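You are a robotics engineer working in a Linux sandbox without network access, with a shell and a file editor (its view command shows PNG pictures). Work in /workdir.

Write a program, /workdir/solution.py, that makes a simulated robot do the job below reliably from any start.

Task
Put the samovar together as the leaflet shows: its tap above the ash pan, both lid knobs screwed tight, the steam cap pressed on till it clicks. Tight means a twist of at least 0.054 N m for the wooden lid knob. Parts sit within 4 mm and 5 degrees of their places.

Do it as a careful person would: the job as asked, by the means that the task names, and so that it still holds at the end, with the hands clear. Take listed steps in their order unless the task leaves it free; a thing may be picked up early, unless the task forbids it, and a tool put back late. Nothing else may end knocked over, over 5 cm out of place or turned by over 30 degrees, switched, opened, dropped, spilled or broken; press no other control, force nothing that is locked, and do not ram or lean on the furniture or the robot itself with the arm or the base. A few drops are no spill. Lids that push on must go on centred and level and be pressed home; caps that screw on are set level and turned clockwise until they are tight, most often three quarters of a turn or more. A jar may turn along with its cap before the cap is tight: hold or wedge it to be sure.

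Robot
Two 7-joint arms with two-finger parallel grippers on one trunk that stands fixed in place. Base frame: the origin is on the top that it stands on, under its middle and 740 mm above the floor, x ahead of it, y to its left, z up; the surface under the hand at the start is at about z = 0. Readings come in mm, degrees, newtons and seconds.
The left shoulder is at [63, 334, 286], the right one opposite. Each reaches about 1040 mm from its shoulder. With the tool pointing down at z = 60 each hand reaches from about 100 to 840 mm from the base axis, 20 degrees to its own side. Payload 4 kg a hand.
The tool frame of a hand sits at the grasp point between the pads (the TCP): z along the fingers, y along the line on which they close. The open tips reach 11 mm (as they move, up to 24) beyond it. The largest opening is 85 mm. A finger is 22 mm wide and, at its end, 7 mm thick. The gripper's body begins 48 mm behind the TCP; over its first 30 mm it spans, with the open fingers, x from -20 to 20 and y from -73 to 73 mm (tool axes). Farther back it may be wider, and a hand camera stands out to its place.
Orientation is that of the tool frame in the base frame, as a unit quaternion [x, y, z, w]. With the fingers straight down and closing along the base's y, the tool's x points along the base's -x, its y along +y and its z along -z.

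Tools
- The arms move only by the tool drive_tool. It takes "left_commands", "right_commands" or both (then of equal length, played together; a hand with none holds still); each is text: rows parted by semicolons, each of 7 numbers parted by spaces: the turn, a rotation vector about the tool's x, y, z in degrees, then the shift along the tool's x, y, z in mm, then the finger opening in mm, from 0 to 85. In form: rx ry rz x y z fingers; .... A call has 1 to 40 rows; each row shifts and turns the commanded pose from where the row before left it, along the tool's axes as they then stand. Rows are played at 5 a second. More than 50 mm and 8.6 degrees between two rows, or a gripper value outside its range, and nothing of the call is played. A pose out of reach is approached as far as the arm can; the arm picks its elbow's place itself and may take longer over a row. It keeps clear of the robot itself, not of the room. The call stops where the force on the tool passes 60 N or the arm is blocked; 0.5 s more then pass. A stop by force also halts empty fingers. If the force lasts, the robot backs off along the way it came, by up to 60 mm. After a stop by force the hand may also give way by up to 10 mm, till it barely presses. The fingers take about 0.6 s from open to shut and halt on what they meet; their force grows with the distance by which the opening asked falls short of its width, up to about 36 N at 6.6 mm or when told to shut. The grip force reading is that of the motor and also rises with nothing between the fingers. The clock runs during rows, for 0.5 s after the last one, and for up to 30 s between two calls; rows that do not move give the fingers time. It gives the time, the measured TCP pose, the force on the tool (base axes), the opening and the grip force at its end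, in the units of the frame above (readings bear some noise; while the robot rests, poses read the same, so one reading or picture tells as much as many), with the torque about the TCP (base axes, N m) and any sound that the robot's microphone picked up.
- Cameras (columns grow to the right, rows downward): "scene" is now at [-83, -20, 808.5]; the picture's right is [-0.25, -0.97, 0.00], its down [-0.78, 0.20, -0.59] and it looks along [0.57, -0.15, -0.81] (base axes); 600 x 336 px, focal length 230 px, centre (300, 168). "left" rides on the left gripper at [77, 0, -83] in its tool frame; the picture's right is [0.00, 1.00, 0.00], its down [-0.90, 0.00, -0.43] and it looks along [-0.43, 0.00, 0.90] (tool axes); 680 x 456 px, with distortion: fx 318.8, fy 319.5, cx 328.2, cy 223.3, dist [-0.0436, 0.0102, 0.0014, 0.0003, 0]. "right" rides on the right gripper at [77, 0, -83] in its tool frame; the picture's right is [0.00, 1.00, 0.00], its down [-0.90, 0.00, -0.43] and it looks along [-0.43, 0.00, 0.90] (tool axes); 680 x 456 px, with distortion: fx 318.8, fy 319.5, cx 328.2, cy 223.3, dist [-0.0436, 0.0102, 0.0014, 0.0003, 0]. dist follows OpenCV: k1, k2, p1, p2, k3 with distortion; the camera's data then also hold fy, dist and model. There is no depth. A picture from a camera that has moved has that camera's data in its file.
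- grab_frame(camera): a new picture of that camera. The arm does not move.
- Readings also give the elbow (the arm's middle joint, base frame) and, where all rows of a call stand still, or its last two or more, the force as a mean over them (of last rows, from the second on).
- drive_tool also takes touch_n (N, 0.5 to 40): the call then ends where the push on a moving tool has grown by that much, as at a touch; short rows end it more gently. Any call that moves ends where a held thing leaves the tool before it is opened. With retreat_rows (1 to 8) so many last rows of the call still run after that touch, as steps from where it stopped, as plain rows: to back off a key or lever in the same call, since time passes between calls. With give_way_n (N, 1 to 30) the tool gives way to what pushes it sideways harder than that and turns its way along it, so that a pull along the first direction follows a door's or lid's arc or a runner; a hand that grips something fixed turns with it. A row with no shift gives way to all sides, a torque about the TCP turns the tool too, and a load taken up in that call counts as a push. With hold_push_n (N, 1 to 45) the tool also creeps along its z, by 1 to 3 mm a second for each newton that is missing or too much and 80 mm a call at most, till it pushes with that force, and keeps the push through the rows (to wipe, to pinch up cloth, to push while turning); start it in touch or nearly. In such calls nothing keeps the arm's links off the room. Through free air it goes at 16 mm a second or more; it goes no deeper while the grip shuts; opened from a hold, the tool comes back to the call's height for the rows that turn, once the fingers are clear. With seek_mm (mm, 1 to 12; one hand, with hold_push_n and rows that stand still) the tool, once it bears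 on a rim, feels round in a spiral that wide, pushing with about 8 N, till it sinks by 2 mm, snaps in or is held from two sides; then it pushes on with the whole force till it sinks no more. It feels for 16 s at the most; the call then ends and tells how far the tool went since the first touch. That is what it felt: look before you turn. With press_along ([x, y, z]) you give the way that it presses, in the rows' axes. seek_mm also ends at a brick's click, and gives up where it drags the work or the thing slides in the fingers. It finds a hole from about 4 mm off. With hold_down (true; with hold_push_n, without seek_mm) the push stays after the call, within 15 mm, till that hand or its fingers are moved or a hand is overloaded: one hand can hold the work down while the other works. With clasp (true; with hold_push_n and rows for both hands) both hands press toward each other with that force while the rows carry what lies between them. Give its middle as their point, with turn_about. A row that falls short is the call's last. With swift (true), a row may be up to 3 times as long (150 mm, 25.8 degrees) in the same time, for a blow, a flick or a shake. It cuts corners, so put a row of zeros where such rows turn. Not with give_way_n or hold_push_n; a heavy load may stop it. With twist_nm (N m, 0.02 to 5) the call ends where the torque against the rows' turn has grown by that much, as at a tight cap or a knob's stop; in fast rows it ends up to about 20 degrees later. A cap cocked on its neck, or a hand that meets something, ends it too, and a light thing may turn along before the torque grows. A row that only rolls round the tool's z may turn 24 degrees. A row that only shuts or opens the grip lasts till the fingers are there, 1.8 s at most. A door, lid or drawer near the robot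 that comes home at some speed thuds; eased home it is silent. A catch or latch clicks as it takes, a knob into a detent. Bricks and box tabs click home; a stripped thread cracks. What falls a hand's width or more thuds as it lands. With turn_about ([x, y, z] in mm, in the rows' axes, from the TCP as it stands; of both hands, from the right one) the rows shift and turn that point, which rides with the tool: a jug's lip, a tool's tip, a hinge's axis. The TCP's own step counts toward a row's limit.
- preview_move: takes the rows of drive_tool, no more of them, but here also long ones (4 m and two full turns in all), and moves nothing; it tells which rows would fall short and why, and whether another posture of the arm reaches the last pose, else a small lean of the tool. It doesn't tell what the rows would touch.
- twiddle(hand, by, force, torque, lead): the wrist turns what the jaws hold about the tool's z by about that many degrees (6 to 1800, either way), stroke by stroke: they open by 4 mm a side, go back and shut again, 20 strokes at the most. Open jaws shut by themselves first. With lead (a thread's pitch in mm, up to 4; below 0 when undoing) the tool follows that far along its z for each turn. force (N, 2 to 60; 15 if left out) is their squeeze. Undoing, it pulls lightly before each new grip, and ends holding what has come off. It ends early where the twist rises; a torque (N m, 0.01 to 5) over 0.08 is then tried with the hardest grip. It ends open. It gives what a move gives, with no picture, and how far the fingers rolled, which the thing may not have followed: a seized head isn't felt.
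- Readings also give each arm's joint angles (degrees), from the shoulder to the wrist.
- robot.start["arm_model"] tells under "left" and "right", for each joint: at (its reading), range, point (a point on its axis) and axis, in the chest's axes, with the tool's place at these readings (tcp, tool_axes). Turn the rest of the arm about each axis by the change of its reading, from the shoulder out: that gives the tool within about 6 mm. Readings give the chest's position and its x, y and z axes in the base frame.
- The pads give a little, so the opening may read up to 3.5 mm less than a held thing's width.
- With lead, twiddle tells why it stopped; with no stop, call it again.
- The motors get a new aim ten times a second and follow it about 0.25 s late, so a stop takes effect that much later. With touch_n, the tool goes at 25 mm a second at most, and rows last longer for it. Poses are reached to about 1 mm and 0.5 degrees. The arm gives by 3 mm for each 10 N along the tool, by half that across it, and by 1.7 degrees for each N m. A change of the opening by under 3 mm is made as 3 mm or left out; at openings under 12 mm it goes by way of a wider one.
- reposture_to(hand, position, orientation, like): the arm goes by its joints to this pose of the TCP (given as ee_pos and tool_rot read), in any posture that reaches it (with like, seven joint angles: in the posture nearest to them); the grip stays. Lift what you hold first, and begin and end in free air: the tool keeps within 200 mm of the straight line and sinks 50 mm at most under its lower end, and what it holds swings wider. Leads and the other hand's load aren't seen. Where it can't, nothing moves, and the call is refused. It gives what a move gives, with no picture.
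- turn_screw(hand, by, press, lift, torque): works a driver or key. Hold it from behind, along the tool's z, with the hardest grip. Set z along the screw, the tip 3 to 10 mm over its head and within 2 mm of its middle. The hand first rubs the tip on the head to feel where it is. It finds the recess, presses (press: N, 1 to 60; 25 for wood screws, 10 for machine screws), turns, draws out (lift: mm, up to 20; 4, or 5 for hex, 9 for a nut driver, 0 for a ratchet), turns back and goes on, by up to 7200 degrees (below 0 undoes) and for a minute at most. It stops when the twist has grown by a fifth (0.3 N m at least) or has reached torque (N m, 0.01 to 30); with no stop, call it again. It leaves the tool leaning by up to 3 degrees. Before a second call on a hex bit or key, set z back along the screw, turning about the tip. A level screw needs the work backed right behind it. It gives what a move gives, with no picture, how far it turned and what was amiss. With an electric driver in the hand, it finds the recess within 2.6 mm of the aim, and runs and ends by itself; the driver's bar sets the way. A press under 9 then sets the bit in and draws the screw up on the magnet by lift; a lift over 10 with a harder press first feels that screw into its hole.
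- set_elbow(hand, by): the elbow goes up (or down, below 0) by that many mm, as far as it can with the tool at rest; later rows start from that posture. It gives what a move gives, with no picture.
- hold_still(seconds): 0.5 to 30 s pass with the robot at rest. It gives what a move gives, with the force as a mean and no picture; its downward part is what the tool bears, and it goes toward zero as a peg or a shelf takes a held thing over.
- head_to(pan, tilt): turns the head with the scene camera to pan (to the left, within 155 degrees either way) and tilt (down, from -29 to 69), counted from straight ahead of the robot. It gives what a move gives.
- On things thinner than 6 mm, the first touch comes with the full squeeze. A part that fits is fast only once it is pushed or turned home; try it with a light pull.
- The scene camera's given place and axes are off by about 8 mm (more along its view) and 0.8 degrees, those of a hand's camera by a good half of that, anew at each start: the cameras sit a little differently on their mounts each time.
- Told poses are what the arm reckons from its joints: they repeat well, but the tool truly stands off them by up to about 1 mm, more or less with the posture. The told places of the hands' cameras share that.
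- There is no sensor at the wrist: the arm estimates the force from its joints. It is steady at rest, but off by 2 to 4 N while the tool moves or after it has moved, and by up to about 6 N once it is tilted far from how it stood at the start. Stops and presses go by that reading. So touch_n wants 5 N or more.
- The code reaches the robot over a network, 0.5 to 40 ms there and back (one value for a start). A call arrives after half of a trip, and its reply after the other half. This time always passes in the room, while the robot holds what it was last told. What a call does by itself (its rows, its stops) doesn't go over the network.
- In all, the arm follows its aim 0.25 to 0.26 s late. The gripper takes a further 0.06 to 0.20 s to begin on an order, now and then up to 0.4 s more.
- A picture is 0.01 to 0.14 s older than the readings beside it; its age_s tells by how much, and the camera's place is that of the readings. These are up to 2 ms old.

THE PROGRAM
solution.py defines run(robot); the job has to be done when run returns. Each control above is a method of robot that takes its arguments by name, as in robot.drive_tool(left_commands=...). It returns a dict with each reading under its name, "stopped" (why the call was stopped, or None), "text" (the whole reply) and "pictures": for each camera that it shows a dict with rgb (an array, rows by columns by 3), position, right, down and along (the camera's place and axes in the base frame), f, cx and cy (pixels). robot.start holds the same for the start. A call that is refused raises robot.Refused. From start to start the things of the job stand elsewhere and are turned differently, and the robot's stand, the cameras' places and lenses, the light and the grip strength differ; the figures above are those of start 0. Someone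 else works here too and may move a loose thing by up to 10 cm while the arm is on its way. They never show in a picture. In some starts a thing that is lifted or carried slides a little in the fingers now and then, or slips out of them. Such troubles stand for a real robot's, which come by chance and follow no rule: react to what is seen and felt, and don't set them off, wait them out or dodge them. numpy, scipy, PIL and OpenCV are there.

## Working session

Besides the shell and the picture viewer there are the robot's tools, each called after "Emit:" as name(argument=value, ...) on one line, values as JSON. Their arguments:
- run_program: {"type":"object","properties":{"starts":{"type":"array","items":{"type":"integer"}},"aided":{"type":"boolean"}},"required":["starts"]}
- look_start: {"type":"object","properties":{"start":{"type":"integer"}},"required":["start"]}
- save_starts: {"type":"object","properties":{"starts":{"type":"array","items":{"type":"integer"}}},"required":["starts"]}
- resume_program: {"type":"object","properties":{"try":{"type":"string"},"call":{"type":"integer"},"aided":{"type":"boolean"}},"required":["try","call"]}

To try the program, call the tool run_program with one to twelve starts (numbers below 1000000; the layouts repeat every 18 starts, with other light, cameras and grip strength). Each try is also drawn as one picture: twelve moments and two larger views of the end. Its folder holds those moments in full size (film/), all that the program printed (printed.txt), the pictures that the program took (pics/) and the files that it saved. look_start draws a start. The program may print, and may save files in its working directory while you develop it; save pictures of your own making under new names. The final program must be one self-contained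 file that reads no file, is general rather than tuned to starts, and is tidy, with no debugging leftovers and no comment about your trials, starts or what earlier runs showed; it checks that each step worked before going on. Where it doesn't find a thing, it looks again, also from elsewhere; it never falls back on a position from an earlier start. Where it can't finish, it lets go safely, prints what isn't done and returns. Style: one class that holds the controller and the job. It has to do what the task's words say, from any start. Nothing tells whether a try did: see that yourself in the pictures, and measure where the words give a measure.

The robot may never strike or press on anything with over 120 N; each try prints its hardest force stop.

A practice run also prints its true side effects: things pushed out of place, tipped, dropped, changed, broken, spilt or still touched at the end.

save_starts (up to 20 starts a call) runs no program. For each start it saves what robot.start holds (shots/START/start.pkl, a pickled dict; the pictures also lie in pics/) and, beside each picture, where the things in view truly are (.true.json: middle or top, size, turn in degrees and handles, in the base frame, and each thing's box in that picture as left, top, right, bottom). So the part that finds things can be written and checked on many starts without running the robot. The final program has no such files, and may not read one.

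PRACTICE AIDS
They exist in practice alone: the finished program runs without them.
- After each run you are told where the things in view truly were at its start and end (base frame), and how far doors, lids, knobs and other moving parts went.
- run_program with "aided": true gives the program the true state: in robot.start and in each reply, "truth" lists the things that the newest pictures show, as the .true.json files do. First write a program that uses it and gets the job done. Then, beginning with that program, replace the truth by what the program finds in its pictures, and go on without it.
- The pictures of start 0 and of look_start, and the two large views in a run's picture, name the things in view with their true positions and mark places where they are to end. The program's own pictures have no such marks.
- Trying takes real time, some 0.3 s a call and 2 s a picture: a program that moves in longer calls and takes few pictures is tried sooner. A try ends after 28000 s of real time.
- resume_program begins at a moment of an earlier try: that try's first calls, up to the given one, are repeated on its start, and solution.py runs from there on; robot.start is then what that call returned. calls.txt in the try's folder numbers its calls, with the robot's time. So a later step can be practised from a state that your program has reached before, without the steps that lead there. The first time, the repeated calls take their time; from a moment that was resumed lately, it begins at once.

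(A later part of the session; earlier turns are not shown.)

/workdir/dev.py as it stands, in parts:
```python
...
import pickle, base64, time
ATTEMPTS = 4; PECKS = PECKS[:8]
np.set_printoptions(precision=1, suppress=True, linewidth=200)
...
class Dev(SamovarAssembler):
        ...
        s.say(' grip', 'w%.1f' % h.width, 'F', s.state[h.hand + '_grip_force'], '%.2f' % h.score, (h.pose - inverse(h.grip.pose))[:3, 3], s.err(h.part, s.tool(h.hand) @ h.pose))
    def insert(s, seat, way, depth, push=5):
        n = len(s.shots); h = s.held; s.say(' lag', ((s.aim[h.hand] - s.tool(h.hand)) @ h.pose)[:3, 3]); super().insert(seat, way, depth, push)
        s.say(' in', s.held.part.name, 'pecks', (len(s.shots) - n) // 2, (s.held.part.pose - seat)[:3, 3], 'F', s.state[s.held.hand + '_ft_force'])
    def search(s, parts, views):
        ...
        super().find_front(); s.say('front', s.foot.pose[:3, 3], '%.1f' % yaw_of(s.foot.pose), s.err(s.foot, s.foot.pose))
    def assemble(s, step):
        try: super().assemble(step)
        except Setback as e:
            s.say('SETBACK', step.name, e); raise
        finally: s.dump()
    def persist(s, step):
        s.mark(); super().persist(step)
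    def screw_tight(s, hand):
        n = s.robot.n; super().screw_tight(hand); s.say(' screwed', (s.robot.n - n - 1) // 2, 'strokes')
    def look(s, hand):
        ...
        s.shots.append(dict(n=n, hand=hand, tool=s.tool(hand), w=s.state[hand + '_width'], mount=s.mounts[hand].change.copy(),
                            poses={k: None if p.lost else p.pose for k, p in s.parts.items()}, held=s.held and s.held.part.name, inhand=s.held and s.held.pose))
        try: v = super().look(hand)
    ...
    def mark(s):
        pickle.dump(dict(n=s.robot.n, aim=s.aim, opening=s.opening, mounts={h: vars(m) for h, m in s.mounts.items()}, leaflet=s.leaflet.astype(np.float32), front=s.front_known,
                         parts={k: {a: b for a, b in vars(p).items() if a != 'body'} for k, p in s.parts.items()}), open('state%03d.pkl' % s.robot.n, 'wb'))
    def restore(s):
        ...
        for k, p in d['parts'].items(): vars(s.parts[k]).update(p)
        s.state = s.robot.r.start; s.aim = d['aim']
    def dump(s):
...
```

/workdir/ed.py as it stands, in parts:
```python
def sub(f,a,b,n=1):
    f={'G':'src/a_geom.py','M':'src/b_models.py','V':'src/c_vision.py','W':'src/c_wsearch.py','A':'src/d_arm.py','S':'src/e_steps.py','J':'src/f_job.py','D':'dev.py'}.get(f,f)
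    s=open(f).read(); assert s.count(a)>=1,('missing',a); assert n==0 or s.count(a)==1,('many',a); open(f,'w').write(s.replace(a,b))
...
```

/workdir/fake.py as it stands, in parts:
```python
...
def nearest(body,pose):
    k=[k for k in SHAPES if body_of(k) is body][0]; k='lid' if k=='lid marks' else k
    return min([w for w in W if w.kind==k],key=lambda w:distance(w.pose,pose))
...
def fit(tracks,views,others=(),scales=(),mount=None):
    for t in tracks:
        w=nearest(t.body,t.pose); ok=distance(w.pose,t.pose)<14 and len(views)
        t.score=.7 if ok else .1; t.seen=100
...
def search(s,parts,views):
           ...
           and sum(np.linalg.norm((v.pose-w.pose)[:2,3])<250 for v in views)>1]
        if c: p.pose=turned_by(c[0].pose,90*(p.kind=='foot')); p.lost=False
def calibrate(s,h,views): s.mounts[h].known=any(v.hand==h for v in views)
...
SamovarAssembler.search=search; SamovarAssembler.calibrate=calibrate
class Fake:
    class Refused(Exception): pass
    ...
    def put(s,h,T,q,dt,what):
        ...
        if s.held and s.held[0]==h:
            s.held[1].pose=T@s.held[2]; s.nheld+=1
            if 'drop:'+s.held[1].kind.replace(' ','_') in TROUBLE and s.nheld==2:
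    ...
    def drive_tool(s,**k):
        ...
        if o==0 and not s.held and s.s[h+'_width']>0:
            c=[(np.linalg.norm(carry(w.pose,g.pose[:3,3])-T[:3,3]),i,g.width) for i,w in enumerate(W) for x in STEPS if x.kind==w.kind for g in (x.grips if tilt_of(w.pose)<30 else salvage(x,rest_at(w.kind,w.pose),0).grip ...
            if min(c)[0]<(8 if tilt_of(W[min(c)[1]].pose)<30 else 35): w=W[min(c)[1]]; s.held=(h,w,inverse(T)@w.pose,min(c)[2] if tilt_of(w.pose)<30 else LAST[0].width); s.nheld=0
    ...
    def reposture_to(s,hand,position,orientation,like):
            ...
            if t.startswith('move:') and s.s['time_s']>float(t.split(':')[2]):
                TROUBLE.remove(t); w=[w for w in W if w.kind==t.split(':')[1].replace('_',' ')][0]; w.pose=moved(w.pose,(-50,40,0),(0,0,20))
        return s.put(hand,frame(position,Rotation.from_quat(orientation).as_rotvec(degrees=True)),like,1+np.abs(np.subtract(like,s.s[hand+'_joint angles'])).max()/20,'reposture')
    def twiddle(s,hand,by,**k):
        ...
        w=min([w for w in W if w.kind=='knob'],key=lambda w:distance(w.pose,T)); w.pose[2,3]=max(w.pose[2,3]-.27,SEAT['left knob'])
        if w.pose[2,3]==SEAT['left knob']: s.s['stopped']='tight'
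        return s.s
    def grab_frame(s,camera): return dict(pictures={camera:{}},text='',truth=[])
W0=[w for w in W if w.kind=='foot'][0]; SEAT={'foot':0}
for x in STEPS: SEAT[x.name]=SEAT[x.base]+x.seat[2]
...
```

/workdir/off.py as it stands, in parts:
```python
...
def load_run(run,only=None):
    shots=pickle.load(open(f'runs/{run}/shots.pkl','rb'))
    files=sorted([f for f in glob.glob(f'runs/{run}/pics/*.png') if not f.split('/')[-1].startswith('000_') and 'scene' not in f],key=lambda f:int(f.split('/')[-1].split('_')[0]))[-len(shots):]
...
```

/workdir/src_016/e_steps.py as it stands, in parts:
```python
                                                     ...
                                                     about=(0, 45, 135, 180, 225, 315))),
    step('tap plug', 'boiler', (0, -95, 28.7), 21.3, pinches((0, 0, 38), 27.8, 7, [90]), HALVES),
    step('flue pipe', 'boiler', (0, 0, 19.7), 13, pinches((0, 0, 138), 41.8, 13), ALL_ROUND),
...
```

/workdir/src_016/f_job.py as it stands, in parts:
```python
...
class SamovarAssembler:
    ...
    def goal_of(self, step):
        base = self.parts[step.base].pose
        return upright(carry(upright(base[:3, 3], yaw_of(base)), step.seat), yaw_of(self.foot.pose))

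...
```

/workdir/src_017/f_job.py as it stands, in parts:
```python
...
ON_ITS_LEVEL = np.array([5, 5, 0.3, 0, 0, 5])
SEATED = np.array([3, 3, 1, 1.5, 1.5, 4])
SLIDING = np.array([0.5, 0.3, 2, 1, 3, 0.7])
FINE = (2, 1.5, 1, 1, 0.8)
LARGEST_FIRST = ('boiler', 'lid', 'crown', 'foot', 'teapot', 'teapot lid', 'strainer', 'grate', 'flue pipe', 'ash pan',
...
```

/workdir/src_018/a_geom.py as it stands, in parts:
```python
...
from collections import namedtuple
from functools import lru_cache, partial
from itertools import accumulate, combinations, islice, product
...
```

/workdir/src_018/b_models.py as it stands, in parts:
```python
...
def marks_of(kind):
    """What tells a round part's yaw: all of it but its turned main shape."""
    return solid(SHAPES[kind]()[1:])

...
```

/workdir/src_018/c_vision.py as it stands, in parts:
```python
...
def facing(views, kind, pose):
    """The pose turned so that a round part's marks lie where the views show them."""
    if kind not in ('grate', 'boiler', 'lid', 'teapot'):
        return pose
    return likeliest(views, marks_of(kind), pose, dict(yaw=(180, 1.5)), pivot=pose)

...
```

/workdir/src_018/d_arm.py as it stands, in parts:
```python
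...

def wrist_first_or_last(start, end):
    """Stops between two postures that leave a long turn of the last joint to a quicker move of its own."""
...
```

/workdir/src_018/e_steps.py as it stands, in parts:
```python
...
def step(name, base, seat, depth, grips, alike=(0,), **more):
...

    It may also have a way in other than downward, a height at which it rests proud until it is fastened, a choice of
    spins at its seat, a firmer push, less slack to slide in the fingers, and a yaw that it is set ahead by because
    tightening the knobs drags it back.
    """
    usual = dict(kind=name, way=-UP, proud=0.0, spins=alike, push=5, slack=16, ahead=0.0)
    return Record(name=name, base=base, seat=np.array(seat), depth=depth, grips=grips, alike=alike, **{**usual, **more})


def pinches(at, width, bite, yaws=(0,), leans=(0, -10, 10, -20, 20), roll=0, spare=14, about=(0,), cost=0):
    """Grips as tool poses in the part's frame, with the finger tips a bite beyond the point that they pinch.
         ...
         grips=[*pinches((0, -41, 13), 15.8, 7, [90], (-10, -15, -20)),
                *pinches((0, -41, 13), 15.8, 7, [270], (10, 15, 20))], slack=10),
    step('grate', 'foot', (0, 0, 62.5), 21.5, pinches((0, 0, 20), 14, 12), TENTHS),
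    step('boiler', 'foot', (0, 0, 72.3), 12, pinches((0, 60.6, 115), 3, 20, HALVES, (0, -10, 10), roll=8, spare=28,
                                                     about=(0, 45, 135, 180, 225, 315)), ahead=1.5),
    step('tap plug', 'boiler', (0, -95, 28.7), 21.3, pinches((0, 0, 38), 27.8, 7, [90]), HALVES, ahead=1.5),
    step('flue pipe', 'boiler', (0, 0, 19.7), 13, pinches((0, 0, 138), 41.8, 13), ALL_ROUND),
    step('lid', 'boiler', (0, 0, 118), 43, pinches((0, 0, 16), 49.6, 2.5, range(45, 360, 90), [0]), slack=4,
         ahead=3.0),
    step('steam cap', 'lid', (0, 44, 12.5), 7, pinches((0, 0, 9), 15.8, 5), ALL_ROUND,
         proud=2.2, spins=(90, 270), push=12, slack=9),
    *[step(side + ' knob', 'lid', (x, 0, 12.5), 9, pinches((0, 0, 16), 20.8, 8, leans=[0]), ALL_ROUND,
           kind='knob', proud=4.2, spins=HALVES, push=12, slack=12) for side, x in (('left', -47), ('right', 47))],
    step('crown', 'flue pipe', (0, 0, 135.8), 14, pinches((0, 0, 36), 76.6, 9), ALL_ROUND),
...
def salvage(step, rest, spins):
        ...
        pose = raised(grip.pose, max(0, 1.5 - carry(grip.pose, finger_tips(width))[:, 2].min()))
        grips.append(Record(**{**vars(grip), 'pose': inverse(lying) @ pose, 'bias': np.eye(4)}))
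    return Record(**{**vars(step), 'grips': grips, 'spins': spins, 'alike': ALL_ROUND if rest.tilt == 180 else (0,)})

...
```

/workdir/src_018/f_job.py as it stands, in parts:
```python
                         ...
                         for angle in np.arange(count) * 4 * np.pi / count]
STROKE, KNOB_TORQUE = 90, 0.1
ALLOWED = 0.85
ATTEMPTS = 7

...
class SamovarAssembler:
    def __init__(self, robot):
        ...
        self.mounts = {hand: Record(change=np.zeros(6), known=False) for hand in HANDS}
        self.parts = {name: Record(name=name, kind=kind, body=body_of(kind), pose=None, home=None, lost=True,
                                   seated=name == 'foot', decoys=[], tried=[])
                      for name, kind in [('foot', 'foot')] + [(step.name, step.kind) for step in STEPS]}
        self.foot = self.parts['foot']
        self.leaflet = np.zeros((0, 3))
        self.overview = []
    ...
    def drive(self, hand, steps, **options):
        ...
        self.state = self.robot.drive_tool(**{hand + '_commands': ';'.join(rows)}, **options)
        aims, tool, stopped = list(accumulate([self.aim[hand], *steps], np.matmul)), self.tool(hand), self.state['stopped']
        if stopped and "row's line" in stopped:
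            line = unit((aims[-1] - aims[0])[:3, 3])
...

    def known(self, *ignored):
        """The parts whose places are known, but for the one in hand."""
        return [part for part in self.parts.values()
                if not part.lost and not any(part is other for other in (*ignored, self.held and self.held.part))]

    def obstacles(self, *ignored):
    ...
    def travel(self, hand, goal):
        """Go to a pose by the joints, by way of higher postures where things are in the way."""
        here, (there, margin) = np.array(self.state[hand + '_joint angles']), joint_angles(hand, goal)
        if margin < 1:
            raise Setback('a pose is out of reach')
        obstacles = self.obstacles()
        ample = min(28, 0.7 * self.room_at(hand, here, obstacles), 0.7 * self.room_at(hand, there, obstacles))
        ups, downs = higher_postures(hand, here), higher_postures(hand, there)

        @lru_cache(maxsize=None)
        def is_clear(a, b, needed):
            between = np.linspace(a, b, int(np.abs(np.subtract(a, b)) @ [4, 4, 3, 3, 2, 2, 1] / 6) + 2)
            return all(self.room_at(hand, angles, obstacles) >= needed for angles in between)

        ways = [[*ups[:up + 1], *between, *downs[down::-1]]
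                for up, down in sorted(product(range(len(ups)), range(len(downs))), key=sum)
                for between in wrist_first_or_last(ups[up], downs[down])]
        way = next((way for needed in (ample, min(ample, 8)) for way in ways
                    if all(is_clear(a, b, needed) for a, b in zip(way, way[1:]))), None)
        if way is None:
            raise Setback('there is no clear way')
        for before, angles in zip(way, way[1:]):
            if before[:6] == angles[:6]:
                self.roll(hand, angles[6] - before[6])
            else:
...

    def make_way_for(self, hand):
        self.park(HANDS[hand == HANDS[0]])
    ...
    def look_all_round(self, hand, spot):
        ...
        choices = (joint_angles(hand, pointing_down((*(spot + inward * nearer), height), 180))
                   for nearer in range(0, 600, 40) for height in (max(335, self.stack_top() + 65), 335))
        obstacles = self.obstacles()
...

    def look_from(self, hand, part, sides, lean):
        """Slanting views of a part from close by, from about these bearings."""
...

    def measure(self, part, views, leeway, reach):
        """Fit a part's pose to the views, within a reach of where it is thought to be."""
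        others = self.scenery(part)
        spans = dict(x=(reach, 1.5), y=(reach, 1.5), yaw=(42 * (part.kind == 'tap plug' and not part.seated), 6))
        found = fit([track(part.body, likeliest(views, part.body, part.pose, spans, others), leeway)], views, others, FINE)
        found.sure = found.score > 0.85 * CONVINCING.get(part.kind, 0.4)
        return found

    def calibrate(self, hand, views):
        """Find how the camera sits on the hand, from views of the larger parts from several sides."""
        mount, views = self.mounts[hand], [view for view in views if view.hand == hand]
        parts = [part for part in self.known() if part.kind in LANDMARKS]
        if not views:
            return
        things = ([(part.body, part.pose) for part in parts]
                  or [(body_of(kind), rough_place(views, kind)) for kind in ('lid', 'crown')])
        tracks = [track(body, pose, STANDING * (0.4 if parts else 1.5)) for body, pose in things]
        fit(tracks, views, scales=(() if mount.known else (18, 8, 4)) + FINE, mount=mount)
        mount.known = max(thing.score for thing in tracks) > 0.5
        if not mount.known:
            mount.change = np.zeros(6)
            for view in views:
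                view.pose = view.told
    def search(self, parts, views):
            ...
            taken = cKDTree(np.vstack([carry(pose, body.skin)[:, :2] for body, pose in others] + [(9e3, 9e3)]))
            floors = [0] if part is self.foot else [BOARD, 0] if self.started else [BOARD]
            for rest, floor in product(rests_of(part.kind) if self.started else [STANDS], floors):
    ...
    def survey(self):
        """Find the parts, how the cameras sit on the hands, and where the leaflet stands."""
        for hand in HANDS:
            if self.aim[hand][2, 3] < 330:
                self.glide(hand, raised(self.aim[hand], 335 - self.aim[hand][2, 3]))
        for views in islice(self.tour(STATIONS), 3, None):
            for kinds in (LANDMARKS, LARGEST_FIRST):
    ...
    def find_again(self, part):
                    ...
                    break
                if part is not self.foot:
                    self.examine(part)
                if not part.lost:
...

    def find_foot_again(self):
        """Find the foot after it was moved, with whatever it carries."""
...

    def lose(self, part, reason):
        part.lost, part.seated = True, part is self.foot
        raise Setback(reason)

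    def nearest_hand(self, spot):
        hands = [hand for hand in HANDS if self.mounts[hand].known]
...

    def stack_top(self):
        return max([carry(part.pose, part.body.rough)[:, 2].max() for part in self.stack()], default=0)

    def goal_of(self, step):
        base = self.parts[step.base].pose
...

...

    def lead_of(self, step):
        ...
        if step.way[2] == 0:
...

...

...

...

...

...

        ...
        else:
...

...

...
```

```bash
cd /workdir; cat ed.py; cat build.py
cat > /tmp/e1.py <<'EOF'
from ed import *
# ---- steps
sub('S','''    It may also have a way in other than downward, a height at which it rests proud until it is fastened, a choice of
    spins at its seat, a firmer push, less slack to slide in the fingers, and a yaw that it is set ahead by because
    tightening the knobs drags it back.
    """
    usual = dict(kind=name, way=-UP, proud=0.0, spins=alike, push=5, slack=16, ahead=0.0)
''','''    It may also have a way in other than downward, a height at which it rests proud until it is fastened, a choice of
    spins at its seat, a firmer push, less slack to slide in the fingers, less way left at which it may be let go,
    and other grips by which it is turned once it sits.
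    """
    usual = dict(kind=name, way=-UP, proud=0.0, spins=alike, push=5, slack=16, short=depth / 2, turning=grips)
''')
sub('S',"(10, 15, 20))], slack=10),","(10, 15, 20))], slack=10, short=3.3, turning=[]),")
sub('S',"pinches((0, 0, 20), 14, 12), TENTHS),","pinches((0, 0, 20), 14, 12), TENTHS),")
sub('S','''about=(0, 45, 135, 180, 225, 315)), ahead=1.5),''','''about=(0, 45, 135, 180, 225, 315)),
         short=4, turning=pinches((0, -120, 28), 7.6, 8, [90], (-10, -20, 0), spare=20)),''')
sub('S',"HALVES, ahead=1.5),","HALVES),")
sub('S','''[0]), slack=4,
         ahead=3.0),''','''[0]), slack=4,
         short=3.3),''')
sub('S',"proud=2.2, spins=(90, 270), push=12, slack=9),","proud=2.2, spins=(90, 270), push=12, slack=9, short=2.4),")
sub('S',"kind='knob', proud=4.2, spins=HALVES, push=12, slack=12) for side, x in (('left', -47), ('right', 47))],",
 "kind='knob', proud=4.2, spins=HALVES, push=12, slack=12, short=2.4)\n      for side, x in (('left', -47), ('right', 47))],")
sub('S',"    return Record(**{**vars(step), 'grips': grips, 'spins': spins, 'alike': ALL_ROUND if rest.tilt == 180 else (0,)})",
 "    return varied(step, grips=grips, spins=spins, alike=ALL_ROUND if rest.tilt == 180 else (0,))")
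sub('S',"grips.append(Record(**{**vars(grip), 'pose': inverse(lying) @ pose, 'bias': np.eye(4)}))","grips.append(varied(grip, pose=inverse(lying) @ pose, bias=np.eye(4)))")
sub('S','''def pinches(''','''def varied(record, **changes):
    return Record(**{**vars(record), **changes})


def pinches(''')
# ---- models
sub('M','''    """What tells a round part's yaw: all of it but its turned main shape."""
    return solid(SHAPES[kind]()[1:])''','''    """What tells a round part's yaw: all of it but its turned main shape; None if it has no such marks."""
    return solid(SHAPES[kind]()[1:]) if kind in ('grate', 'boiler', 'lid', 'teapot') else None''')
sub('V','''    if kind not in ('grate', 'boiler', 'lid', 'teapot'):
        return pose
    return likeliest(views, marks_of(kind), pose, dict(yaw=(180, 1.5)), pivot=pose)''','''    return likeliest(views, marks_of(kind), pose, dict(yaw=(180, 1.5)), pivot=pose) if marks_of(kind) else pose''')
# ---- job
sub('J','''        self.parts = {name: Record(name=name, kind=kind, body=body_of(kind), pose=None, home=None, lost=True,
                                   seated=name == 'foot', decoys=[], tried=[])
                      for name, kind in [('foot', 'foot')] + [(step.name, step.kind) for step in STEPS]}
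        self.foot = self.parts['foot']
''','''        self.parts = {name: Record(name=name, kind=kind, body=body_of(kind), marks=marks_of(kind), pose=None, home=None,
                                   lost=True, seated=name == 'foot', joined=False, level=0.0, decoys=[], tried=[])
                      for name, kind in [('foot', 'foot')] + [(step.name, step.kind) for step in STEPS]}
        for step in STEPS:
            self.parts[step.name].level = self.parts[step.base].level + step.seat[2]
        self.foot = self.parts['foot']
        self.undone = list(STEPS)
''')
sub('J','''        aims, tool, stopped = list(accumulate([self.aim[hand], *steps], np.matmul)), self.tool(hand), self.state['stopped']
''','''        aims = list(accumulate([self.aim[hand], *steps], np.matmul))
        tool, stopped = self.tool(hand), self.state['stopped']
''')
method('known','''    def known(self, *ignored):
        """The separate parts whose places are known, but for the one in hand."""
        return [part for part in self.parts.values() if not part.lost and not part.joined
                and not any(part is other for other in (*ignored, self.held and self.held.part))]
''')
method('room_at','''    def hand_points(self, hand, pose):
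        """Points on the hand and on its load."""
        points = hand_body(round(self.state[hand + '_width'])).rough
        if self.held and self.held.hand == hand:
            points = np.vstack([points, carry(self.held.pose, self.held.part.body.rough)])
        return carry(pose, points)

    def room_at(self, hand, angles, obstacles):
        """How much room the arm, its hand and their load have at these angles, up to 40 mm."""
        pose, links = arm_at(hand, angles)
        points = self.hand_points(hand, pose)
        return min(40, points[:, 2].min() - 8, obstacles.query(points, distance_upper_bound=40)[0].min(),
                   obstacles.query(links[4:], distance_upper_bound=105)[0].min() - 65)
''')
sub('J','''        """Go to a pose by the joints, by way of higher postures where things are in the way."""
''','''        """Go to a pose by the joints, by way of higher postures where things are in the way.

        A load is carried above all that stands within a hand's width of its way, since things may have been moved.
        """
''')
sub('J','''        ups, downs = higher_postures(hand, here), higher_postures(hand, there)

        @lru_cache(maxsize=None)
        def is_clear(a, b, needed):
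            between = np.linspace(a, b, int(np.abs(np.subtract(a, b)) @ [4, 4, 3, 3, 2, 2, 1] / 6) + 2)
            return all(self.room_at(hand, angles, obstacles) >= needed for angles in between)

        ways = [[*ups[:up + 1], *between, *downs[down::-1]]
                for up, down in sorted(product(range(len(ups)), range(len(downs))), key=sum)
                for between in wrist_first_or_last(ups[up], downs[down])]
        way = next((way for needed in (ample, min(ample, 8)) for way in ways
                    if all(is_clear(a, b, needed) for a, b in zip(way, way[1:]))), None)
''','''        ups, downs = higher_postures(hand, here), higher_postures(hand, there)
        heights = sorted(product(range(len(ups)), range(len(downs))), key=sum)

        @lru_cache(maxsize=None)
        def is_clear(a, b, needed):
            return all(self.room_at(hand, angles, obstacles) >= needed for angles in postures_between(a, b))

        if self.held and self.held.hand == hand:
            widened = cKDTree(np.vstack([carry(p.pose, p.body.rough) for p in self.known()] + [9e3 * UP]) * BERTH)
            heights.sort(key=lambda pair: any(
                widened.query(self.hand_points(hand, arm_at(hand, angles)[0]) * BERTH, distance_upper_bound=15)[0].min()
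                < 15 for angles in postures_between(ups[pair[0]], downs[pair[1]])[::4]))
        ways = [[*ups[:up + 1], *between, *downs[down::-1]]
                for up, down in heights for between in wrist_first_or_last(ups[up], downs[down])]
        way = next((way for needed in (ample, min(ample, 8)) for way in ways
                    if all(is_clear(a, b, needed) for a, b in zip(way, way[1:]))), None)
''')
sub('J',"STROKE, KNOB_TORQUE = 90, 0.1\nALLOWED = 0.85\n","BERTH = np.array([0.15, 0.15, 1])\nSTROKE, KNOB_TORQUE = 90, 0.1\nALLOWED, ALLOWED_TWIST = 0.85, 2.0\n")
sub('A','''def wrist_first_or_last(''','''def postures_between(start, end):
    return np.linspace(start, end, int(np.abs(np.subtract(start, end)) @ [4, 4, 3, 3, 2, 2, 1] / 6) + 2)


def wrist_first_or_last(''')
sub('J','''    def make_way_for(self, hand):''','''    def rise_to(self, height):
        for hand in HANDS:
            if self.aim[hand][2, 3] < height - 5:
                self.glide(hand, raised(self.aim[hand], height - self.aim[hand][2, 3]))

    def make_way_for(self, hand):''')
sub('J','''        for hand in HANDS:
            if self.aim[hand][2, 3] < 330:
                self.glide(hand, raised(self.aim[hand], 335 - self.aim[hand][2, 3]))
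''','''        self.rise_to(335)
''')
method('look_from','''    def look_at(self, hand, point, away, sides, lean):
        """Slanting views of a point, from at least so far away and from about these bearings."""
        views = []
        for side in sides:
            choices = product((0, 20, -20, 40, -40), (0, 40, 95), (lean, lean + 10, lean - 15))
            pose = self.first_free(hand, (looking_at(point, away + more, side + 180 + turn, slant)
                                          for turn, more, slant in choices), 30)
            if pose is not None:
                self.travel(hand, pose)
                views.append(self.look(hand))
        return views

    def look_from(self, hand, part, sides, lean):
        """Slanting views of a part from close by."""
        top = carry(part.pose, part.body.rough)[:, 2].max()
        point = np.r_[part.pose[:2, 3], max(top - 25, (top + part.pose[2, 3]) / 2)]
        return self.look_at(hand, point, 175 + 0.4 * np.ptp(part.body.rough[:, 0]), sides, lean)
''')
method('measure','''    def measure(self, part, views, leeway, reach):
        """Fit a part's pose to the views, within a reach of where it is thought to be and turned by up to 40°."""
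        others = self.scenery(part)
        spans = dict(x=(reach, 1.5), y=(reach, 1.5), yaw={'foot': (42, 3), 'tap plug': (42, 6)}.get(part.kind, (0, 1)))
        pose = likeliest(views, part.body, part.pose, spans, others)
        if part.marks:
            pose = likeliest(views, part.marks, pose, dict(yaw=(40, 1)), [*others, (part.body, pose)])
        found = fit([track(part.body, pose, leeway)], views, others, FINE)
        found.sure = found.score > 0.85 * CONVINCING.get(part.kind, 0.4)
        return found

    def place(self, part, pose):
        """Note a part's new pose, and move what sits on it along."""
        for step in STEPS:
            rider = self.parts[step.name]
            if step.base == part.name and rider.seated:
                self.place(rider, pose @ inverse(part.pose) @ rider.pose)
        part.pose = pose

    def note_seated(self, part, pose):
        self.place(part, upright((*pose[:2, 3], part.level), yaw_of(pose)))
''')
sub('J',"floors = [0] if part is self.foot else [BOARD, 0] if self.started else [BOARD]","floors = [part.level] if part.seated else [BOARD, 0] if self.started else [BOARD]")
sub('J',"                if part is not self.foot:\n                    self.examine(part)","                if not part.seated:\n                    self.examine(part)")
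method('find_foot_again','''    def find_samovar_again(self):
        """Find the samovar after it was moved, by the topmost of its larger parts."""
        stack = [part for part in self.parts.values() if part.seated]
        anchor = [part for part in stack if part.kind in LANDMARKS][-1]
        before = anchor.pose
        self.rise_to(self.stack_top() + 65)
        for part in stack:
            part.lost = True
        self.find_again(anchor)
        for part in stack:
            part.lost = False
        self.front_known = len(stack) > 1
        if self.front_known:
            shift, anchor.pose = (anchor.pose - before)[:3, 3], before
            self.place(self.foot, moved(self.foot.pose, shift))
            self.review()

    def review(self):
        """Measure anew, from two sides, where the samovar stands and how its parts face."""
        boiler, spot = self.parts['boiler'], self.foot.pose[:2, 3]
        hand, front = self.nearest_hand(spot), yaw_of(self.foot.pose) - 90
        self.make_way_for(hand)
        views = self.look_at(hand, np.r_[spot, 120 if boiler.seated else 50], 280, (front - 55, front + 55), -18)
        if boiler.seated:
            found = self.measure(boiler, views, LOOSELY_SEATED, 30)
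            self.place(self.foot, moved(self.foot.pose, (found.pose - boiler.pose)[:3, 3] * [1, 1, 0] * found.sure))
        for part in self.stack():
            if part.kind in ('foot', 'boiler', 'tap plug', 'lid'):
                found = self.measure(part, views, ON_ITS_LEVEL, 6 if part is self.foot else 3)
                if found.sure:
                    self.note_seated(part, found.pose)
                elif part is self.foot:
                    self.lose(part, 'the samovar has been moved')
''')
method('lose','''    def lose(self, part, reason):
        """Give up a part's place; if it is built in, that goes for the whole samovar."""
        (self.foot if part.seated else part).lost = True
        raise Setback(reason)
''')
method('stack_top','''    def stack_top(self):
        return max(part.level + part.body.rows[:, 2].max() for part in self.parts.values() if part.seated)
''')
sub('J',"yaw_of(self.foot.pose) + step.ahead)","yaw_of(self.foot.pose))")
method('lead_of','''    def lead_of(self, step):
        """From a part's seat to where it hovers clear of the samovar."""
        back = self.way_of(step) * (step.depth + 5) * (step.way[2] == 0)
        return UP * (self.stack_top() + 22 - self.parts[step.name].level) - back
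''')
sub('J','''        change, part.pose = inverse(part.pose) @ found.pose, found.pose
''','''        change = inverse(part.pose) @ found.pose
        self.place(part, found.pose)
''')
sub('J','''            self.lose(self.foot, 'the samovar has been moved')
        base.pose = upright((*found.pose[:2, 3], base.pose[2, 3]), yaw_of(found.pose))
''','''            self.lose(base, 'the samovar has been moved')
        self.note_seated(base, found.pose)
''')
sub('J','''    def insert(self, seat, way, depth, push=5):
        """Feel the load into its place; where it stands on a rim, try again where the rim pushed it."""
        held, hand, level = self.held, self.held.hand, way[2] == 0
''','''    def insert(self, step, spin):
        """Feel the load into its place; where it stands on a rim, try again where the rim pushed it."""
        held, hand, level = self.held, self.held.hand, step.way[2] == 0
        seat, way, depth, push = self.seat_of(step, spin), self.way_of(step), step.depth - step.proud, step.push
''')
sub('J',"if short < min(depth / 2, 3.3) and tilt_of(inverse(seat) @ held.part.pose) < 5:","if short < step.short and tilt_of(inverse(seat) @ held.part.pose) < 6:")
sub('J',"        held.part.pose = self.tool(held.hand) @ held.pose\n","        self.place(held.part, self.tool(held.hand) @ held.pose)\n")
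sub('V',"SEATED = np.array([3, 3, 1, 1.5, 1.5, 4])\n","SEATED = np.array([3, 3, 1, 1.5, 1.5, 4])\nLOOSELY_SEATED = np.array([3, 3, 3, 4.5, 4.5, 4])\n")
s=open('src/f_job.py').read()
a=s.index("    def misfit("); b=s.index("    def free_spots(")
s=s[:a]+'''    def twist(self, step, pose):
        """How far a part is turned against the foot."""
        return 0 if step.alike is ALL_ROUND else wrap(yaw_of(pose) - yaw_of(self.foot.pose), 360 / len(step.alike))

    def misfit(self, step, pose):
        """How far a part stands off its seat, as a share of what is allowed; a twist is mended on the spot."""
        off = inverse(self.goal_of(step)) @ pose
        return max(np.linalg.norm(off[:3, 3] / ((7, 7, 2.5) if step.proud else 4)), tilt_of(off) / 5)

    def inspect(self, step, views):
        """Find a part on or about its seat, from two more sides."""
        part = self.parts[step.name]
        hand = self.nearest_hand(part.pose[:2, 3])
        side = yaw_of(self.foot.pose) - 90
        self.make_way_for(hand)
        self.note_seated(part, part.pose)
        views = views + self.look_from(hand, part, (side - 70, side + 70), -15)
        spans = dict(x=(12, 1.5), y=(12, 1.5), z=(9, 1.5))
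        part.pose = likeliest(views, part.body, part.pose, spans, self.scenery(part))
        return self.measure(part, views, LOOSELY_SEATED, 1.5)

    def confirm(self, step, hand):
        """Check that the part sits as it should; where that is in doubt, look at the whole samovar and then at it."""
        part = self.parts[step.name]
        part.pose = upright(self.goal_of(step)[:3, 3], yaw_of(part.pose))
        views = [self.look(hand)] if hand else []
        found = self.measure(part, views, SEATED, 1.5 + step.proud)
        if not found.sure or self.misfit(step, found.pose) > 0.6 or abs(self.twist(step, found.pose)) > 5:
            self.review()
            found = self.inspect(step, views)
        part.pose, part.seated = found.pose, found.sure and self.misfit(step, found.pose) < ALLOWED
        if not found.sure:
            self.lose(part, 'it is not on its seat')
        if not part.seated:
            raise Setback('it does not sit right')
        self.note_seated(part, found.pose)

    def join(self, step):
        """Count what is fastened to a part as pieces of it from now on."""
        base, self.parts[step.name].joined = self.parts[step.base], True
        shapes = SHAPES[base.kind]() + [placed(shape.rows, shape.inside, frame(other.seat)) for other in STEPS
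                                        if self.parts[other.name].joined for shape in SHAPES[other.kind]()]
        base.body, base.marks = solid(shapes), solid(shapes[1:])

'''+s[b:]
a=s.index("    def assemble(")
s=s[:a]+'''    def assemble(self, step):
        """Bring a part to its seat, or go on from there if it is on it already, and fasten it; tells the hand used."""
        part, goal = self.parts[step.name], self.goal_of(step)
        plan = self.plan(step, part.pose, goal, self.lead_of(step)) or self.pass_on(step)
        if plan is None:
            raise DeadEnd('no hand can bring the %s to its place' % step.name)
        hand = plan.hand
        if step.proud and np.linalg.norm((part.pose - goal)[:3, 3] / (11, 11, step.proud + 2.5)) < 1:
            grip = turned_by(upright(part.pose[:3, 3], yaw_of(goal)), plan.spin) @ plan.grip.pose
            self.make_way_for(hand)
            self.opening[hand] = plan.grip.release
            self.travel(hand, raised(grip, 60))
            self.glide(hand, grip, 5, touch_n=8)
        else:
            self.take(plan)
            self.lift()
            self.bring(step, plan.spin)
            self.snapped = False
            self.insert(step, plan.spin)
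            self.let_go()
        if step.kind == 'knob':
            self.screw_tight(hand)
        elif step.kind == 'steam cap':
            self.press_home(hand, part)
        self.withdraw(hand)
        return hand

    def put_on(self, step):
        """Do a step of the leaflet, from wherever its part is, and check it."""
        part, hand = self.parts[step.name], None
        if not part.seated:
            self.locate(step)
            for _ in range(3):
                if rest_at(part.kind, part.pose) != STANDS:
                    self.stand_up(step)
            if step.proud or self.misfit(step, part.pose) > ALLOWED:
                hand = self.assemble(step)
            part.seated = True
        self.confirm(step, hand)
        if step.proud:
            self.join(step)

    def is_crooked(self, step):
        part = self.parts[step.name]
        return part.seated and abs(self.twist(step, part.pose)) > ALLOWED_TWIST

    def turn_back(self, step):
        """Turn a seated part on the spot until it faces as it should; tells whether a hand could get at it."""
        part = self.parts[step.name]
        goal = turned_by(part.pose, -self.twist(step, part.pose))
        plan = self.plan(varied(step, grips=step.turning, alike=(0,), spins=(0,)), part.pose, goal, 40 * UP)
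        if plan is None:
            return False
        self.take(plan)
        axis, twist = inverse(self.aim[plan.hand]) @ part.pose, self.twist(step, part.pose)
        count = int(np.clip(abs(twist), 2, 39))
        try:
            self.drive(plan.hand, [turned_by(axis, -twist / count) @ inverse(axis)] * count + [np.eye(4)])
        finally:
            self.let_go()
        self.withdraw(plan.hand)
        return True

    def square_up(self):
        """Turn back whatever has been dragged round, from the bottom up, until a new look finds nothing more."""
        for _ in range(4):
            self.review()
            if not sum(self.turn_back(step) for step in STEPS if self.is_crooked(step)):
                return

    def recover(self):
        """After a setback: put a load back and get clear."""
        self.feel_load()
        if self.held:
            self.lift()
            self.set_down(self.held.part.home)
        for hand in HANDS:
            if self.room_at(hand, self.state[hand + '_joint angles'], self.obstacles()) < 35:
                self.withdraw(hand)

    def locate(self, step):
        """Find the step's part if it is lost: on its seat if it was last near that, else anywhere."""
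        part, goal = self.parts[step.name], self.goal_of(step)
        if part.lost and part.pose is not None and np.linalg.norm((part.pose - goal)[:2, 3]) < 30 + step.depth:
            found = self.inspect(step, [])
            part.pose, part.lost = found.pose, not found.sure
        if part.lost:
            self.find_again(part)

    def persist(self, name, action):
        """Try an action until it is done, each time knowing where the samovar stands."""
        for attempt in range(ATTEMPTS):
            try:
                if attempt:
                    self.recover()
                if self.foot.lost:
                    self.find_samovar_again()
                if not self.front_known:
                    self.find_front()
                return action()
            except (Setback, self.robot.Refused) as setback:
                print('Setback with the %s: %s.' % (name, setback))
        self.recover()
        raise DeadEnd('too many setbacks with the %s' % name)

    def build(self):
        self.survey()
        for step in STEPS:
            self.persist(step.name, partial(self.put_on, step))
            self.undone.remove(step)
            if step.name in ('right knob', STEPS[-1].name) or self.is_crooked(step):
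                self.persist('alignment', self.square_up)

    def finish(self):
        """Leave nothing in the hands and take them out of the way."""
        if self.held:
            hand = self.held.hand
            self.glide(hand, raised(self.aim[hand], -(self.tool(hand) @ self.held.pose)[2, 3] - 5), 5, touch_n=6)
            self.let_go()
            self.withdraw(hand)
        for hand in HANDS:
            self.park(hand)

    def run(self):
        for stage in (self.build, self.finish):
            try:
                stage()
            except (DeadEnd, Setback, self.robot.Refused) as reason:
                print('Stopped: %s.' % reason)
        faults = ['the %s is not on' % step.name if step.name in self.undone else 'the %s is turned' % step.name
                  for step in STEPS if step.name in self.undone or abs(self.twist(step, self.parts[step.name].pose)) > 5]
        print('Not done: %s.' % ', '.join(faults) if faults else 'The samovar is assembled.')


def run(robot):
    SamovarAssembler(robot).run()
'''
s=s.replace("self.undone = list(STEPS)","self.undone = [step.name for step in STEPS]").replace("self.undone.remove(step)","self.undone.remove(step.name)")
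open('src/f_job.py','w').write(s)
EOF
PYTHONPATH=. python /tmp/e1.py && awk 'length>120{print FILENAME": "FNR}' src/*.py
```

```text
def sub(f,a,b,n=1):
    f={'G':'src/a_geom.py','M':'src/b_models.py','V':'src/c_vision.py','W':'src/c_wsearch.py','A':'src/d_arm.py','S':'src/e_steps.py','J':'src/f_job.py','D':'dev.py'}.get(f,f)
    s=open(f).read(); assert s.count(a)>=1,('missing',a); assert n==0 or s.count(a)==1,('many',a); open(f,'w').write(s.replace(a,b))
def method(name,new,f='src/f_job.py'):
    """replace a whole method (or function) by name"""
    import re
    s=open(f).read(); m=re.search(r'^( *)def %s\(.*?\n(?=\n*(?:\1(?:def |# -|@)|def |class |# -|[A-Z_]+ = )|\Z)'%name,s,re.S|re.M); assert m,name
    open(f,'w').write(s[:m.start()]+new.lstrip('\n')+s[m.end():])
"""build.py [experiment.py [state.pkl]] : no arguments makes the final file"""
import sys,glob,base64
s=''.join(open(f).read() for f in sorted(glob.glob('src/*.py')))
if len(sys.argv)>1:
    s+=open('dev.py').read()+'\nSTATE = %r\n'%(base64.b64encode(open(sys.argv[2],'rb').read()).decode() if len(sys.argv)>2 else '')+open(sys.argv[1]).read()
compile(s,'solution.py','exec'); open('solution.py','w').write(s); print(len(s.splitlines()),'lines')
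src/f_job.py: 759
src/f_job.py: 895
```

```bash
cd /workdir; cat > /tmp/e2.py <<'EOF'
from ed import *
sub('S',"[90], (-10, -20, 0), spare=20)","[90], (-10, -20), spare=20)")
sub('G',"from functools import","from contextlib import suppress\nfrom functools import")
sub('J',"""                self.persist('alignment', self.square_up)
""","""                with suppress(DeadEnd):
                    self.persist('alignment', self.square_up)
""")
sub('J',"""            part.decoys.append(middle_of(part))
            self.lose(part, 'it is not where it was')""","""            part.decoys += [] if part.seated else [middle_of(part)]
            self.lose(part, 'it is not where it was')""")
sub('J',"""        ways = [[*ups[:up + 1], *between, *downs[down::-1]]
                for up, down in heights for between in wrist_first_or_last(ups[up], downs[down])]
""","""        ways = [[*ups[:up + 1:max(up * direct, 1)], *between, *downs[down::-max(down * direct, 1)]]
                for up, down in heights for direct in (1, 0) for between in wrist_first_or_last(ups[up], downs[down])]
""")
sub('J',"""                if plan and (then.tilt > 100 or self.plan(salvage(step, then, ALL_ROUND), lying, raised(spot, 4), lead)):
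""","""                onward = salvage(step, then, ALL_ROUND)
                if plan and (then.tilt > 100 or self.plan(onward, lying, raised(spot, 4), lead)):
""")
sub('J',"""        faults = ['the %s is not on' % step.name if step.name in self.undone else 'the %s is turned' % step.name
                  for step in STEPS if step.name in self.undone or abs(self.twist(step, self.parts[step.name].pose)) > 5]
""","""        faults = ['the %s is not on' % name for name in self.undone]
        faults += ['the %s is turned' % step.name for step in STEPS if self.is_crooked(step, 5)]
""")
sub('J',"""    def is_crooked(self, step):
        part = self.parts[step.name]
        return part.seated and abs(self.twist(step, part.pose)) > ALLOWED_TWIST
""","""    def is_crooked(self, step, limit=ALLOWED_TWIST):
        part = self.parts[step.name]
        return part.seated and abs(self.twist(step, part.pose)) > limit
""")
sub('J',"turned by up to 40°.","turned any likely way.")
# dev
sub('D',"""    def insert(s, seat, way, depth, push=5):
        n = len(s.shots); h = s.held; s.say(' lag', ((s.aim[h.hand] - s.tool(h.hand)) @ h.pose)[:3, 3]); super().insert(seat, way, depth, push)
""","""    def insert(s, step, spin):
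        n = len(s.shots); h = s.held; seat = s.seat_of(step, spin); s.say(' lag', ((s.aim[h.hand] - s.tool(h.hand)) @ h.pose)[:3, 3]); super().insert(step, spin)
""")
sub('D',"""    def assemble(s, step):
        try: super().assemble(step)
        except Setback as e:
            s.say('SETBACK', step.name, e); raise
        finally: s.dump()
    def persist(s, step):
        s.mark(); super().persist(step)
""","""    def persist(s, name, action):
        def logged():
            try: action()
            except Setback as e:
                s.say('SETBACK', name, e); raise
            finally: s.dump()
        s.mark(); super().persist(name, logged)
    def twists(s):
        T = {TRUE.get(t['name']): t['yaw'] for t in s.robot.truth}
        return ' '.join('%s %.1f/%s' % (st.name, s.twist(st, s.parts[st.name].pose), '%.0f' % wrap(T[st.kind] - T['foot'], 360 / len(st.alike)) if st.kind in T and 'foot' in T else '?') for st in STEPS if st.kind in ('boiler', 'tap plug', 'lid', 'teapot') and s.parts[st.name].seated)
    def review(s):
        super().review(); s.say('REVIEW t%.0f' % s.state['time_s'], s.twists())
    def turn_back(s, step):
        s.say('TURN', step.name, '%.1f' % s.twist(step, s.parts[step.name].pose)); r = super().turn_back(step); s.say(' turned', r); return r
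""")
sub('D',"if a != 'body'} for k, p in s.parts.items()})","if a not in ('body', 'marks')} for k, p in s.parts.items()}, undone=s.undone)")
sub('D',"        s.state = s.robot.r.start; s.aim = d['aim']","        s.state = s.robot.r.start; s.aim = d['aim']; s.undone = d['undone']\n        for st in STEPS:\n            if s.parts[st.name].joined: s.join(st)")
sub('D',"ATTEMPTS = 4; PECKS = PECKS[:8]","ATTEMPTS = 5")
sub('D',"poses={k: None if p.lost else p.pose for k, p in s.parts.items()},","poses={k: None if p.lost else p.pose for k, p in s.parts.items()}, seated=[k for k, p in s.parts.items() if p.seated], joined=[k for k, p in s.parts.items() if p.joined],")
# fake
F='fake.py'
sub(F,"k=[k for k in SHAPES if body_of(k) is body][0]; k='lid' if k=='lid marks' else k","k=([k for k in SHAPES if body_of(k) is body]+['lid'])[0]")
sub(F,"ok=distance(w.pose,t.pose)<14 and len(views)","ok=distance(w.pose,t.pose)<(30 if w.kind=='boiler' else 14) and len(views)")
sub(F,"            s.held[1].pose=T@s.held[2]; s.nheld+=1","            shove(s.held[1],T@s.held[2]); s.nheld+=1")
sub(F,"class Fake:","""def shove(w,P):
    on=[st.kind for st in STEPS if st.base==w.kind]
    for o in W:
        if o.kind in on and any(distance(w.pose@frame(st.seat),o.pose)<7 for st in STEPS if st.base==w.kind and st.kind==o.kind): shove(o,P@inverse(w.pose)@o.pose)
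    w.pose=P
class Fake:""")
sub(F,"w.pose=moved(w.pose,(-50,40,0),(0,0,20))","shove(w,moved(w.pose,(-50,40,0),(0,0,20)))")
sub(F,"        if w.pose[2,3]==SEAT['left knob']: s.s['stopped']='tight'","""        if w.pose[2,3]==SEAT['left knob']:
            s.s['stopped']='tight'
            for o in W:
                if o.kind in ('boiler','lid'): shove(o,turned_by(o.pose,-1.1))""")
sub(F,"for g in (x.grips if tilt_of(w.pose)<30","for g in (x.grips+x.turning if tilt_of(w.pose)<30")
sub(F,"        if c: p.pose=turned_by(c[0].pose,90*(p.kind=='foot')); p.lost=False","        if c: p.pose=turned_by(c[0].pose,90*(p.kind=='foot')); p.lost=False")
EOF
PYTHONPATH=. python /tmp/e2.py && awk 'length>120{print FILENAME": "FNR}' src/*.py; python build.py x6.py; timeout 550 python fake.py 0 loud 2>&1 | grep -E "REVIEW|TURN|turned|Setback|Stopped|SETBACK|sim|Error|line|Not done|assembled|PLAN" | cut -c1-200
```

```text
1953 lines
48 PLAN ash pan t75 right gc 2.5 turn 0 spin 0 cost 14.5
73 PLAN grate t108 right gc 0.0 turn 36 spin 108 cost 9.5
97 PLAN boiler t134 right gc 0.0 turn 0 spin 0 cost 9.3
121 PLAN tap plug t164 right gc 0.0 turn 0 spin 0 cost 10.0
148 PLAN flue pipe t199 right gc 0.0 turn 30 spin 120 cost 8.8
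172 PLAN lid t227 right gc 0.0 turn 0 spin 0 cost 10.7
197 PLAN steam cap t259 left gc 0.0 turn 30 spin 90 cost 19.1
226 EVENT drive_tool ['heard: snap'] row's line []
229 PLAN left knob t296 right gc 0.0 turn 180 spin 180 cost 15.2
291 PLAN right knob t499 right gc 0.0 turn 150 spin 180 cost 10.4
360 REVIEW t708 boiler -4.4/? tap plug -4.4/? lid -8.8/?
360 TURN boiler -4.4
360 PLAN boiler t708 right gc 2.5 turn 0 spin 0 cost 14.4
371  turned True
371 TURN lid -4.4
371 PLAN lid t724 right gc 0.0 turn 0 spin 0 cost 11.5
383  turned True
391 REVIEW t748 boiler -0.0/? tap plug -0.0/? lid -0.0/?
391 PLAN crown t748 right gc 0.0 turn 120 spin 150 cost 8.7
415 PLAN teapot t774 right gc 0.0 turn 0 spin 0 cost 10.0
440 PLAN strainer t806 right gc 2.5 turn 120 spin 120 cost 15.5
464 PLAN teapot lid t837 right gc 0.0 turn 120 spin 120 cost 9.3
499 REVIEW t879 boiler -0.0/? tap plug -0.0/? lid -0.0/? teapot 0.0/?
The samovar is assembled.
0 sim 884 {'drive': 382, 'roll': 74, 'reposture': 189, 'twiddle': 238} cpu 21
```

```bash
cd /workdir; cat > t21.py <<'EOF'
"""yaw recovery in measure(): python t21.py RUN..."""
from off import *
import sys
class R: start=pickle.load(open('shots/0/start.pkl','rb'))
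rng=np.random.default_rng(0)
for run in sys.argv[1:]:
    sh=pickle.load(open(f'runs/{run}/shots.pkl','rb')); N=[s['n'] for s in sh]; out=[]
    for l in open(f'runs/{run}/lines.txt'):
        m=re.match(r'(\d+) (take|bring|confirm) (foot|boiler|lid|tap plug|teapot) (\d\.\d+)',l)
        if not m or float(m[4])<.35: continue
        n=int(m[1]); i=N.index(n); ns=N[i-(m[2]=='bring'):i+1]; V=list(load_run(run,ns).values()); d=SamovarAssembler(R); s=sh[i]
        for k,p in d.parts.items():
            p.pose=s['poses'][k]; p.lost=p.pose is None or k==s['held']
        for v in V:
            if v.s['held']: v.screens.append((d.parts[v.s['held']].body,v.tool@v.s['inhand']))
        part=d.parts[m[3]]; T=truths(s['truth']).get(m[3])
        if T is None: continue
        if m[3]=='lid' and m[2]=='bring':
            for st in STEPS:
                if st.proud and not d.parts[st.name].lost and d.parts[st.name].pose[2,3]>150: d.join(st)
        P=part.pose; e=[]; t=time.time()
        for dy in (0,rng.uniform(5,12)*rng.choice([-1,1]),rng.uniform(15,30)*rng.choice([-1,1])):
            part.pose=turned_by(P,dy); f=d.measure(part,V,SEATED if m[2]=='confirm' else ON_ITS_LEVEL,{'take':12,'bring':6,'confirm':1.5}[m[2]])
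            e.append(wrap(yaw_of(f.pose)-yaw_of(T),{'foot':90,'tap plug':180}.get(m[3],360)))
        out.append('%s:%s%s %s'%(m[2][0],m[3][:4],sum(p.joined for p in d.parts.values()) or '','%.1f'%e[0] if np.ptp(e)<.8 and abs(e[0])<1.6 else '!%d'%n+str(np.round(e,1))))
    print(run[9:],'|'.join(out),flush=True)
import resource; print(resource.getrusage(0).ru_maxrss//1024)
EOF
nproc; (python t21.py 018_start132 018_start134 018_start135 018_start136 018_start133 > /tmp/o1 2>&1 &  python t21.py 018_start137 018_start139 018_start140 018_start142 018_start138 > /tmp/o2 2>&1; wait; cat /tmp/o1 /tmp/o2)
```

```text
2
132 b:foot -0.4|b:foot !84[0.1 0.8 1.1]|t:boil !96[ 0.4 -0.6 -0.7]|b:foot 0.6|c:boil -0.8|t:tap  0.3|b:boil -0.2|c:tap  0.3|b:boil 0.2|t:lid -0.7|b:boil 0.2|c:lid 0.0|b:lid 0.0|b:lid1 -0.1|b:lid2 -0.6|b:lid2 0.1|b:lid2 -0.1
134 b:foot 0.2|b:foot !88[-0.3  1.2 -0.6]|t:boil 0.0|b:foot 0.3|c:boil -0.3|t:tap  -0.2|b:boil 0.5|c:tap  !144[0.6 2.7 0.1]|b:boil -0.3|t:lid -0.2|b:boil -0.2|c:lid -0.3|b:lid -0.2|b:lid1 -0.2|b:lid2 0.0|t:teap -0.1|c:teap 0.4|b:teap 0.3
135 b:foot 0.2|b:foot -0.2|t:boil -0.1|b:foot -0.2|c:boil -0.2|t:tap  -0.7|t:tap  -0.9|b:boil 0.0|c:tap  0.7|b:boil 0.3|t:lid -0.2|b:boil 0.0|c:lid -0.5|b:lid -0.4|b:lid1 -0.3|b:lid2 -0.6|t:teap 0.0|c:teap -0.4|b:teap -0.4
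136 b:foot -0.0|b:foot -0.6|t:boil -0.4|b:foot -0.1|c:boil -0.6|t:tap  -0.4|b:boil -0.2|c:tap  !138[ 0.3 -1.2  0.2]|b:boil -0.1|t:lid -0.2|b:boil -0.0|c:lid -0.2|b:lid -0.2|b:lid1 -0.7|b:lid2 0.2|t:teap -0.2|c:teap -0.2|b:teap -0.2
133 b:foot -0.3|b:foot -0.1|t:boil -0.1|b:foot 0.0|t:boil -0.7
263
137 b:foot -0.9|b:foot -0.4|t:boil -0.6|b:foot -0.1|c:boil -0.1|t:tap  0.6|b:boil -0.1|c:tap  -0.1|b:boil -0.3|t:lid -0.0|b:boil -0.2|c:lid -0.3|b:lid -0.4|b:lid1 -0.6|b:lid2 0.2|t:teap -0.2|c:teap 0.2|b:teap 0.3
139 b:foot -0.2|b:foot -0.4|t:boil -0.4|b:foot -0.1|c:boil -0.8|t:tap  -0.2|b:boil -0.4|c:tap  0.4|b:boil -0.2|t:lid -0.7|b:boil -0.2|c:lid -0.2|b:lid -0.5|b:lid1 0.4|b:lid2 -0.0|t:teap -0.7|c:teap -0.1|b:teap -0.1
140 b:foot 0.1|b:foot -0.4|t:boil -1.1|b:foot -0.2|c:boil !114[-0.7  0.1  0. ]|t:tap  -1.0|b:boil !129[0.3 0.1 1.1]|c:tap  !139[2.2 0.5 2. ]|b:boil 0.4|t:lid -0.3|b:boil 0.3|c:lid -0.4|b:lid -0.6|b:lid1 -0.8|b:lid2 -0.7|t:teap -0.1|c:teap -0.4|b:teap -0.4
142 b:foot 0.1|b:foot 0.4|t:boil !95[-0.4 -1.2 -0.8]|b:foot 0.4|t:boil 0.4|t:boil 1.0|b:foot 0.2|c:boil !184[1.4 0.8 0.5]|t:tap  -0.3|b:boil -0.3|c:tap  !214[-18.4 -20.8 -18.4]|b:boil 0.2|t:lid -0.2|b:boil 0.3|c:lid 0.4|b:lid 0.6|b:lid1 !308[ 0.3 -0.6  0.3]|b:lid2 0.1|t:teap -0.4|c:teap 0.2|b:teap 0.2
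138 b:foot -0.3|b:foot -0.5|t:boil !105[-0.6 -0.3  0.2]|b:foot -0.3|t:boil 1.1|t:boil !168[0.2 0.4 1.1]|b:foot 0.3|c:boil 0.2|t:tap  0.1
266
```

```bash
cd /workdir; cat > /tmp/v.py <<'EOF'
from off import *
ims=[]
for run,n in (('018_start142',214),('018_start140',139),('018_start134',144),('018_start135',145)):
    v=load_run(run,[n])[n]; T=truths(v.s['truth']); P=v.s['poses']
    items=[(body_of('tap plug'),T['tap plug']),(body_of('boiler'),P['boiler'])]
    print(yaw_of(T['tap plug']),yaw_of(P['tap plug']))
    a=overlay(v,items,0,340,margin=25); b=overlay(v,[(body_of('tap plug'),raised(T['tap plug'],0))],0,340,margin=25)
    px=project(v,carry(T['tap plug'],[(0,0,40)]))[0].astype(int); c=cv2.resize(v.rgb[max(px[1]-45,0):px[1]+45,px[0]-45:px[0]+45,::-1][::-1,::-1],(340,340),interpolation=cv2.INTER_CUBIC)
    ims+=[a,c]
show(ims)
EOF
PYTHONPATH=. python /tmp/v.py
```

```text
Traceback (most recent call last):
  File "/tmp/v.py", line 1, in <module>
    from off import *
  File "/workdir/off.py", line 3, in <module>
    for f in sorted(glob.glob('src/*.py')): exec(open(f).read())
                                            ~~~~^^^^^^^^^^^^^^^^
  File "<string>", line 9, in <module>
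ModuleNotFoundError: No module named 'cv2'
```

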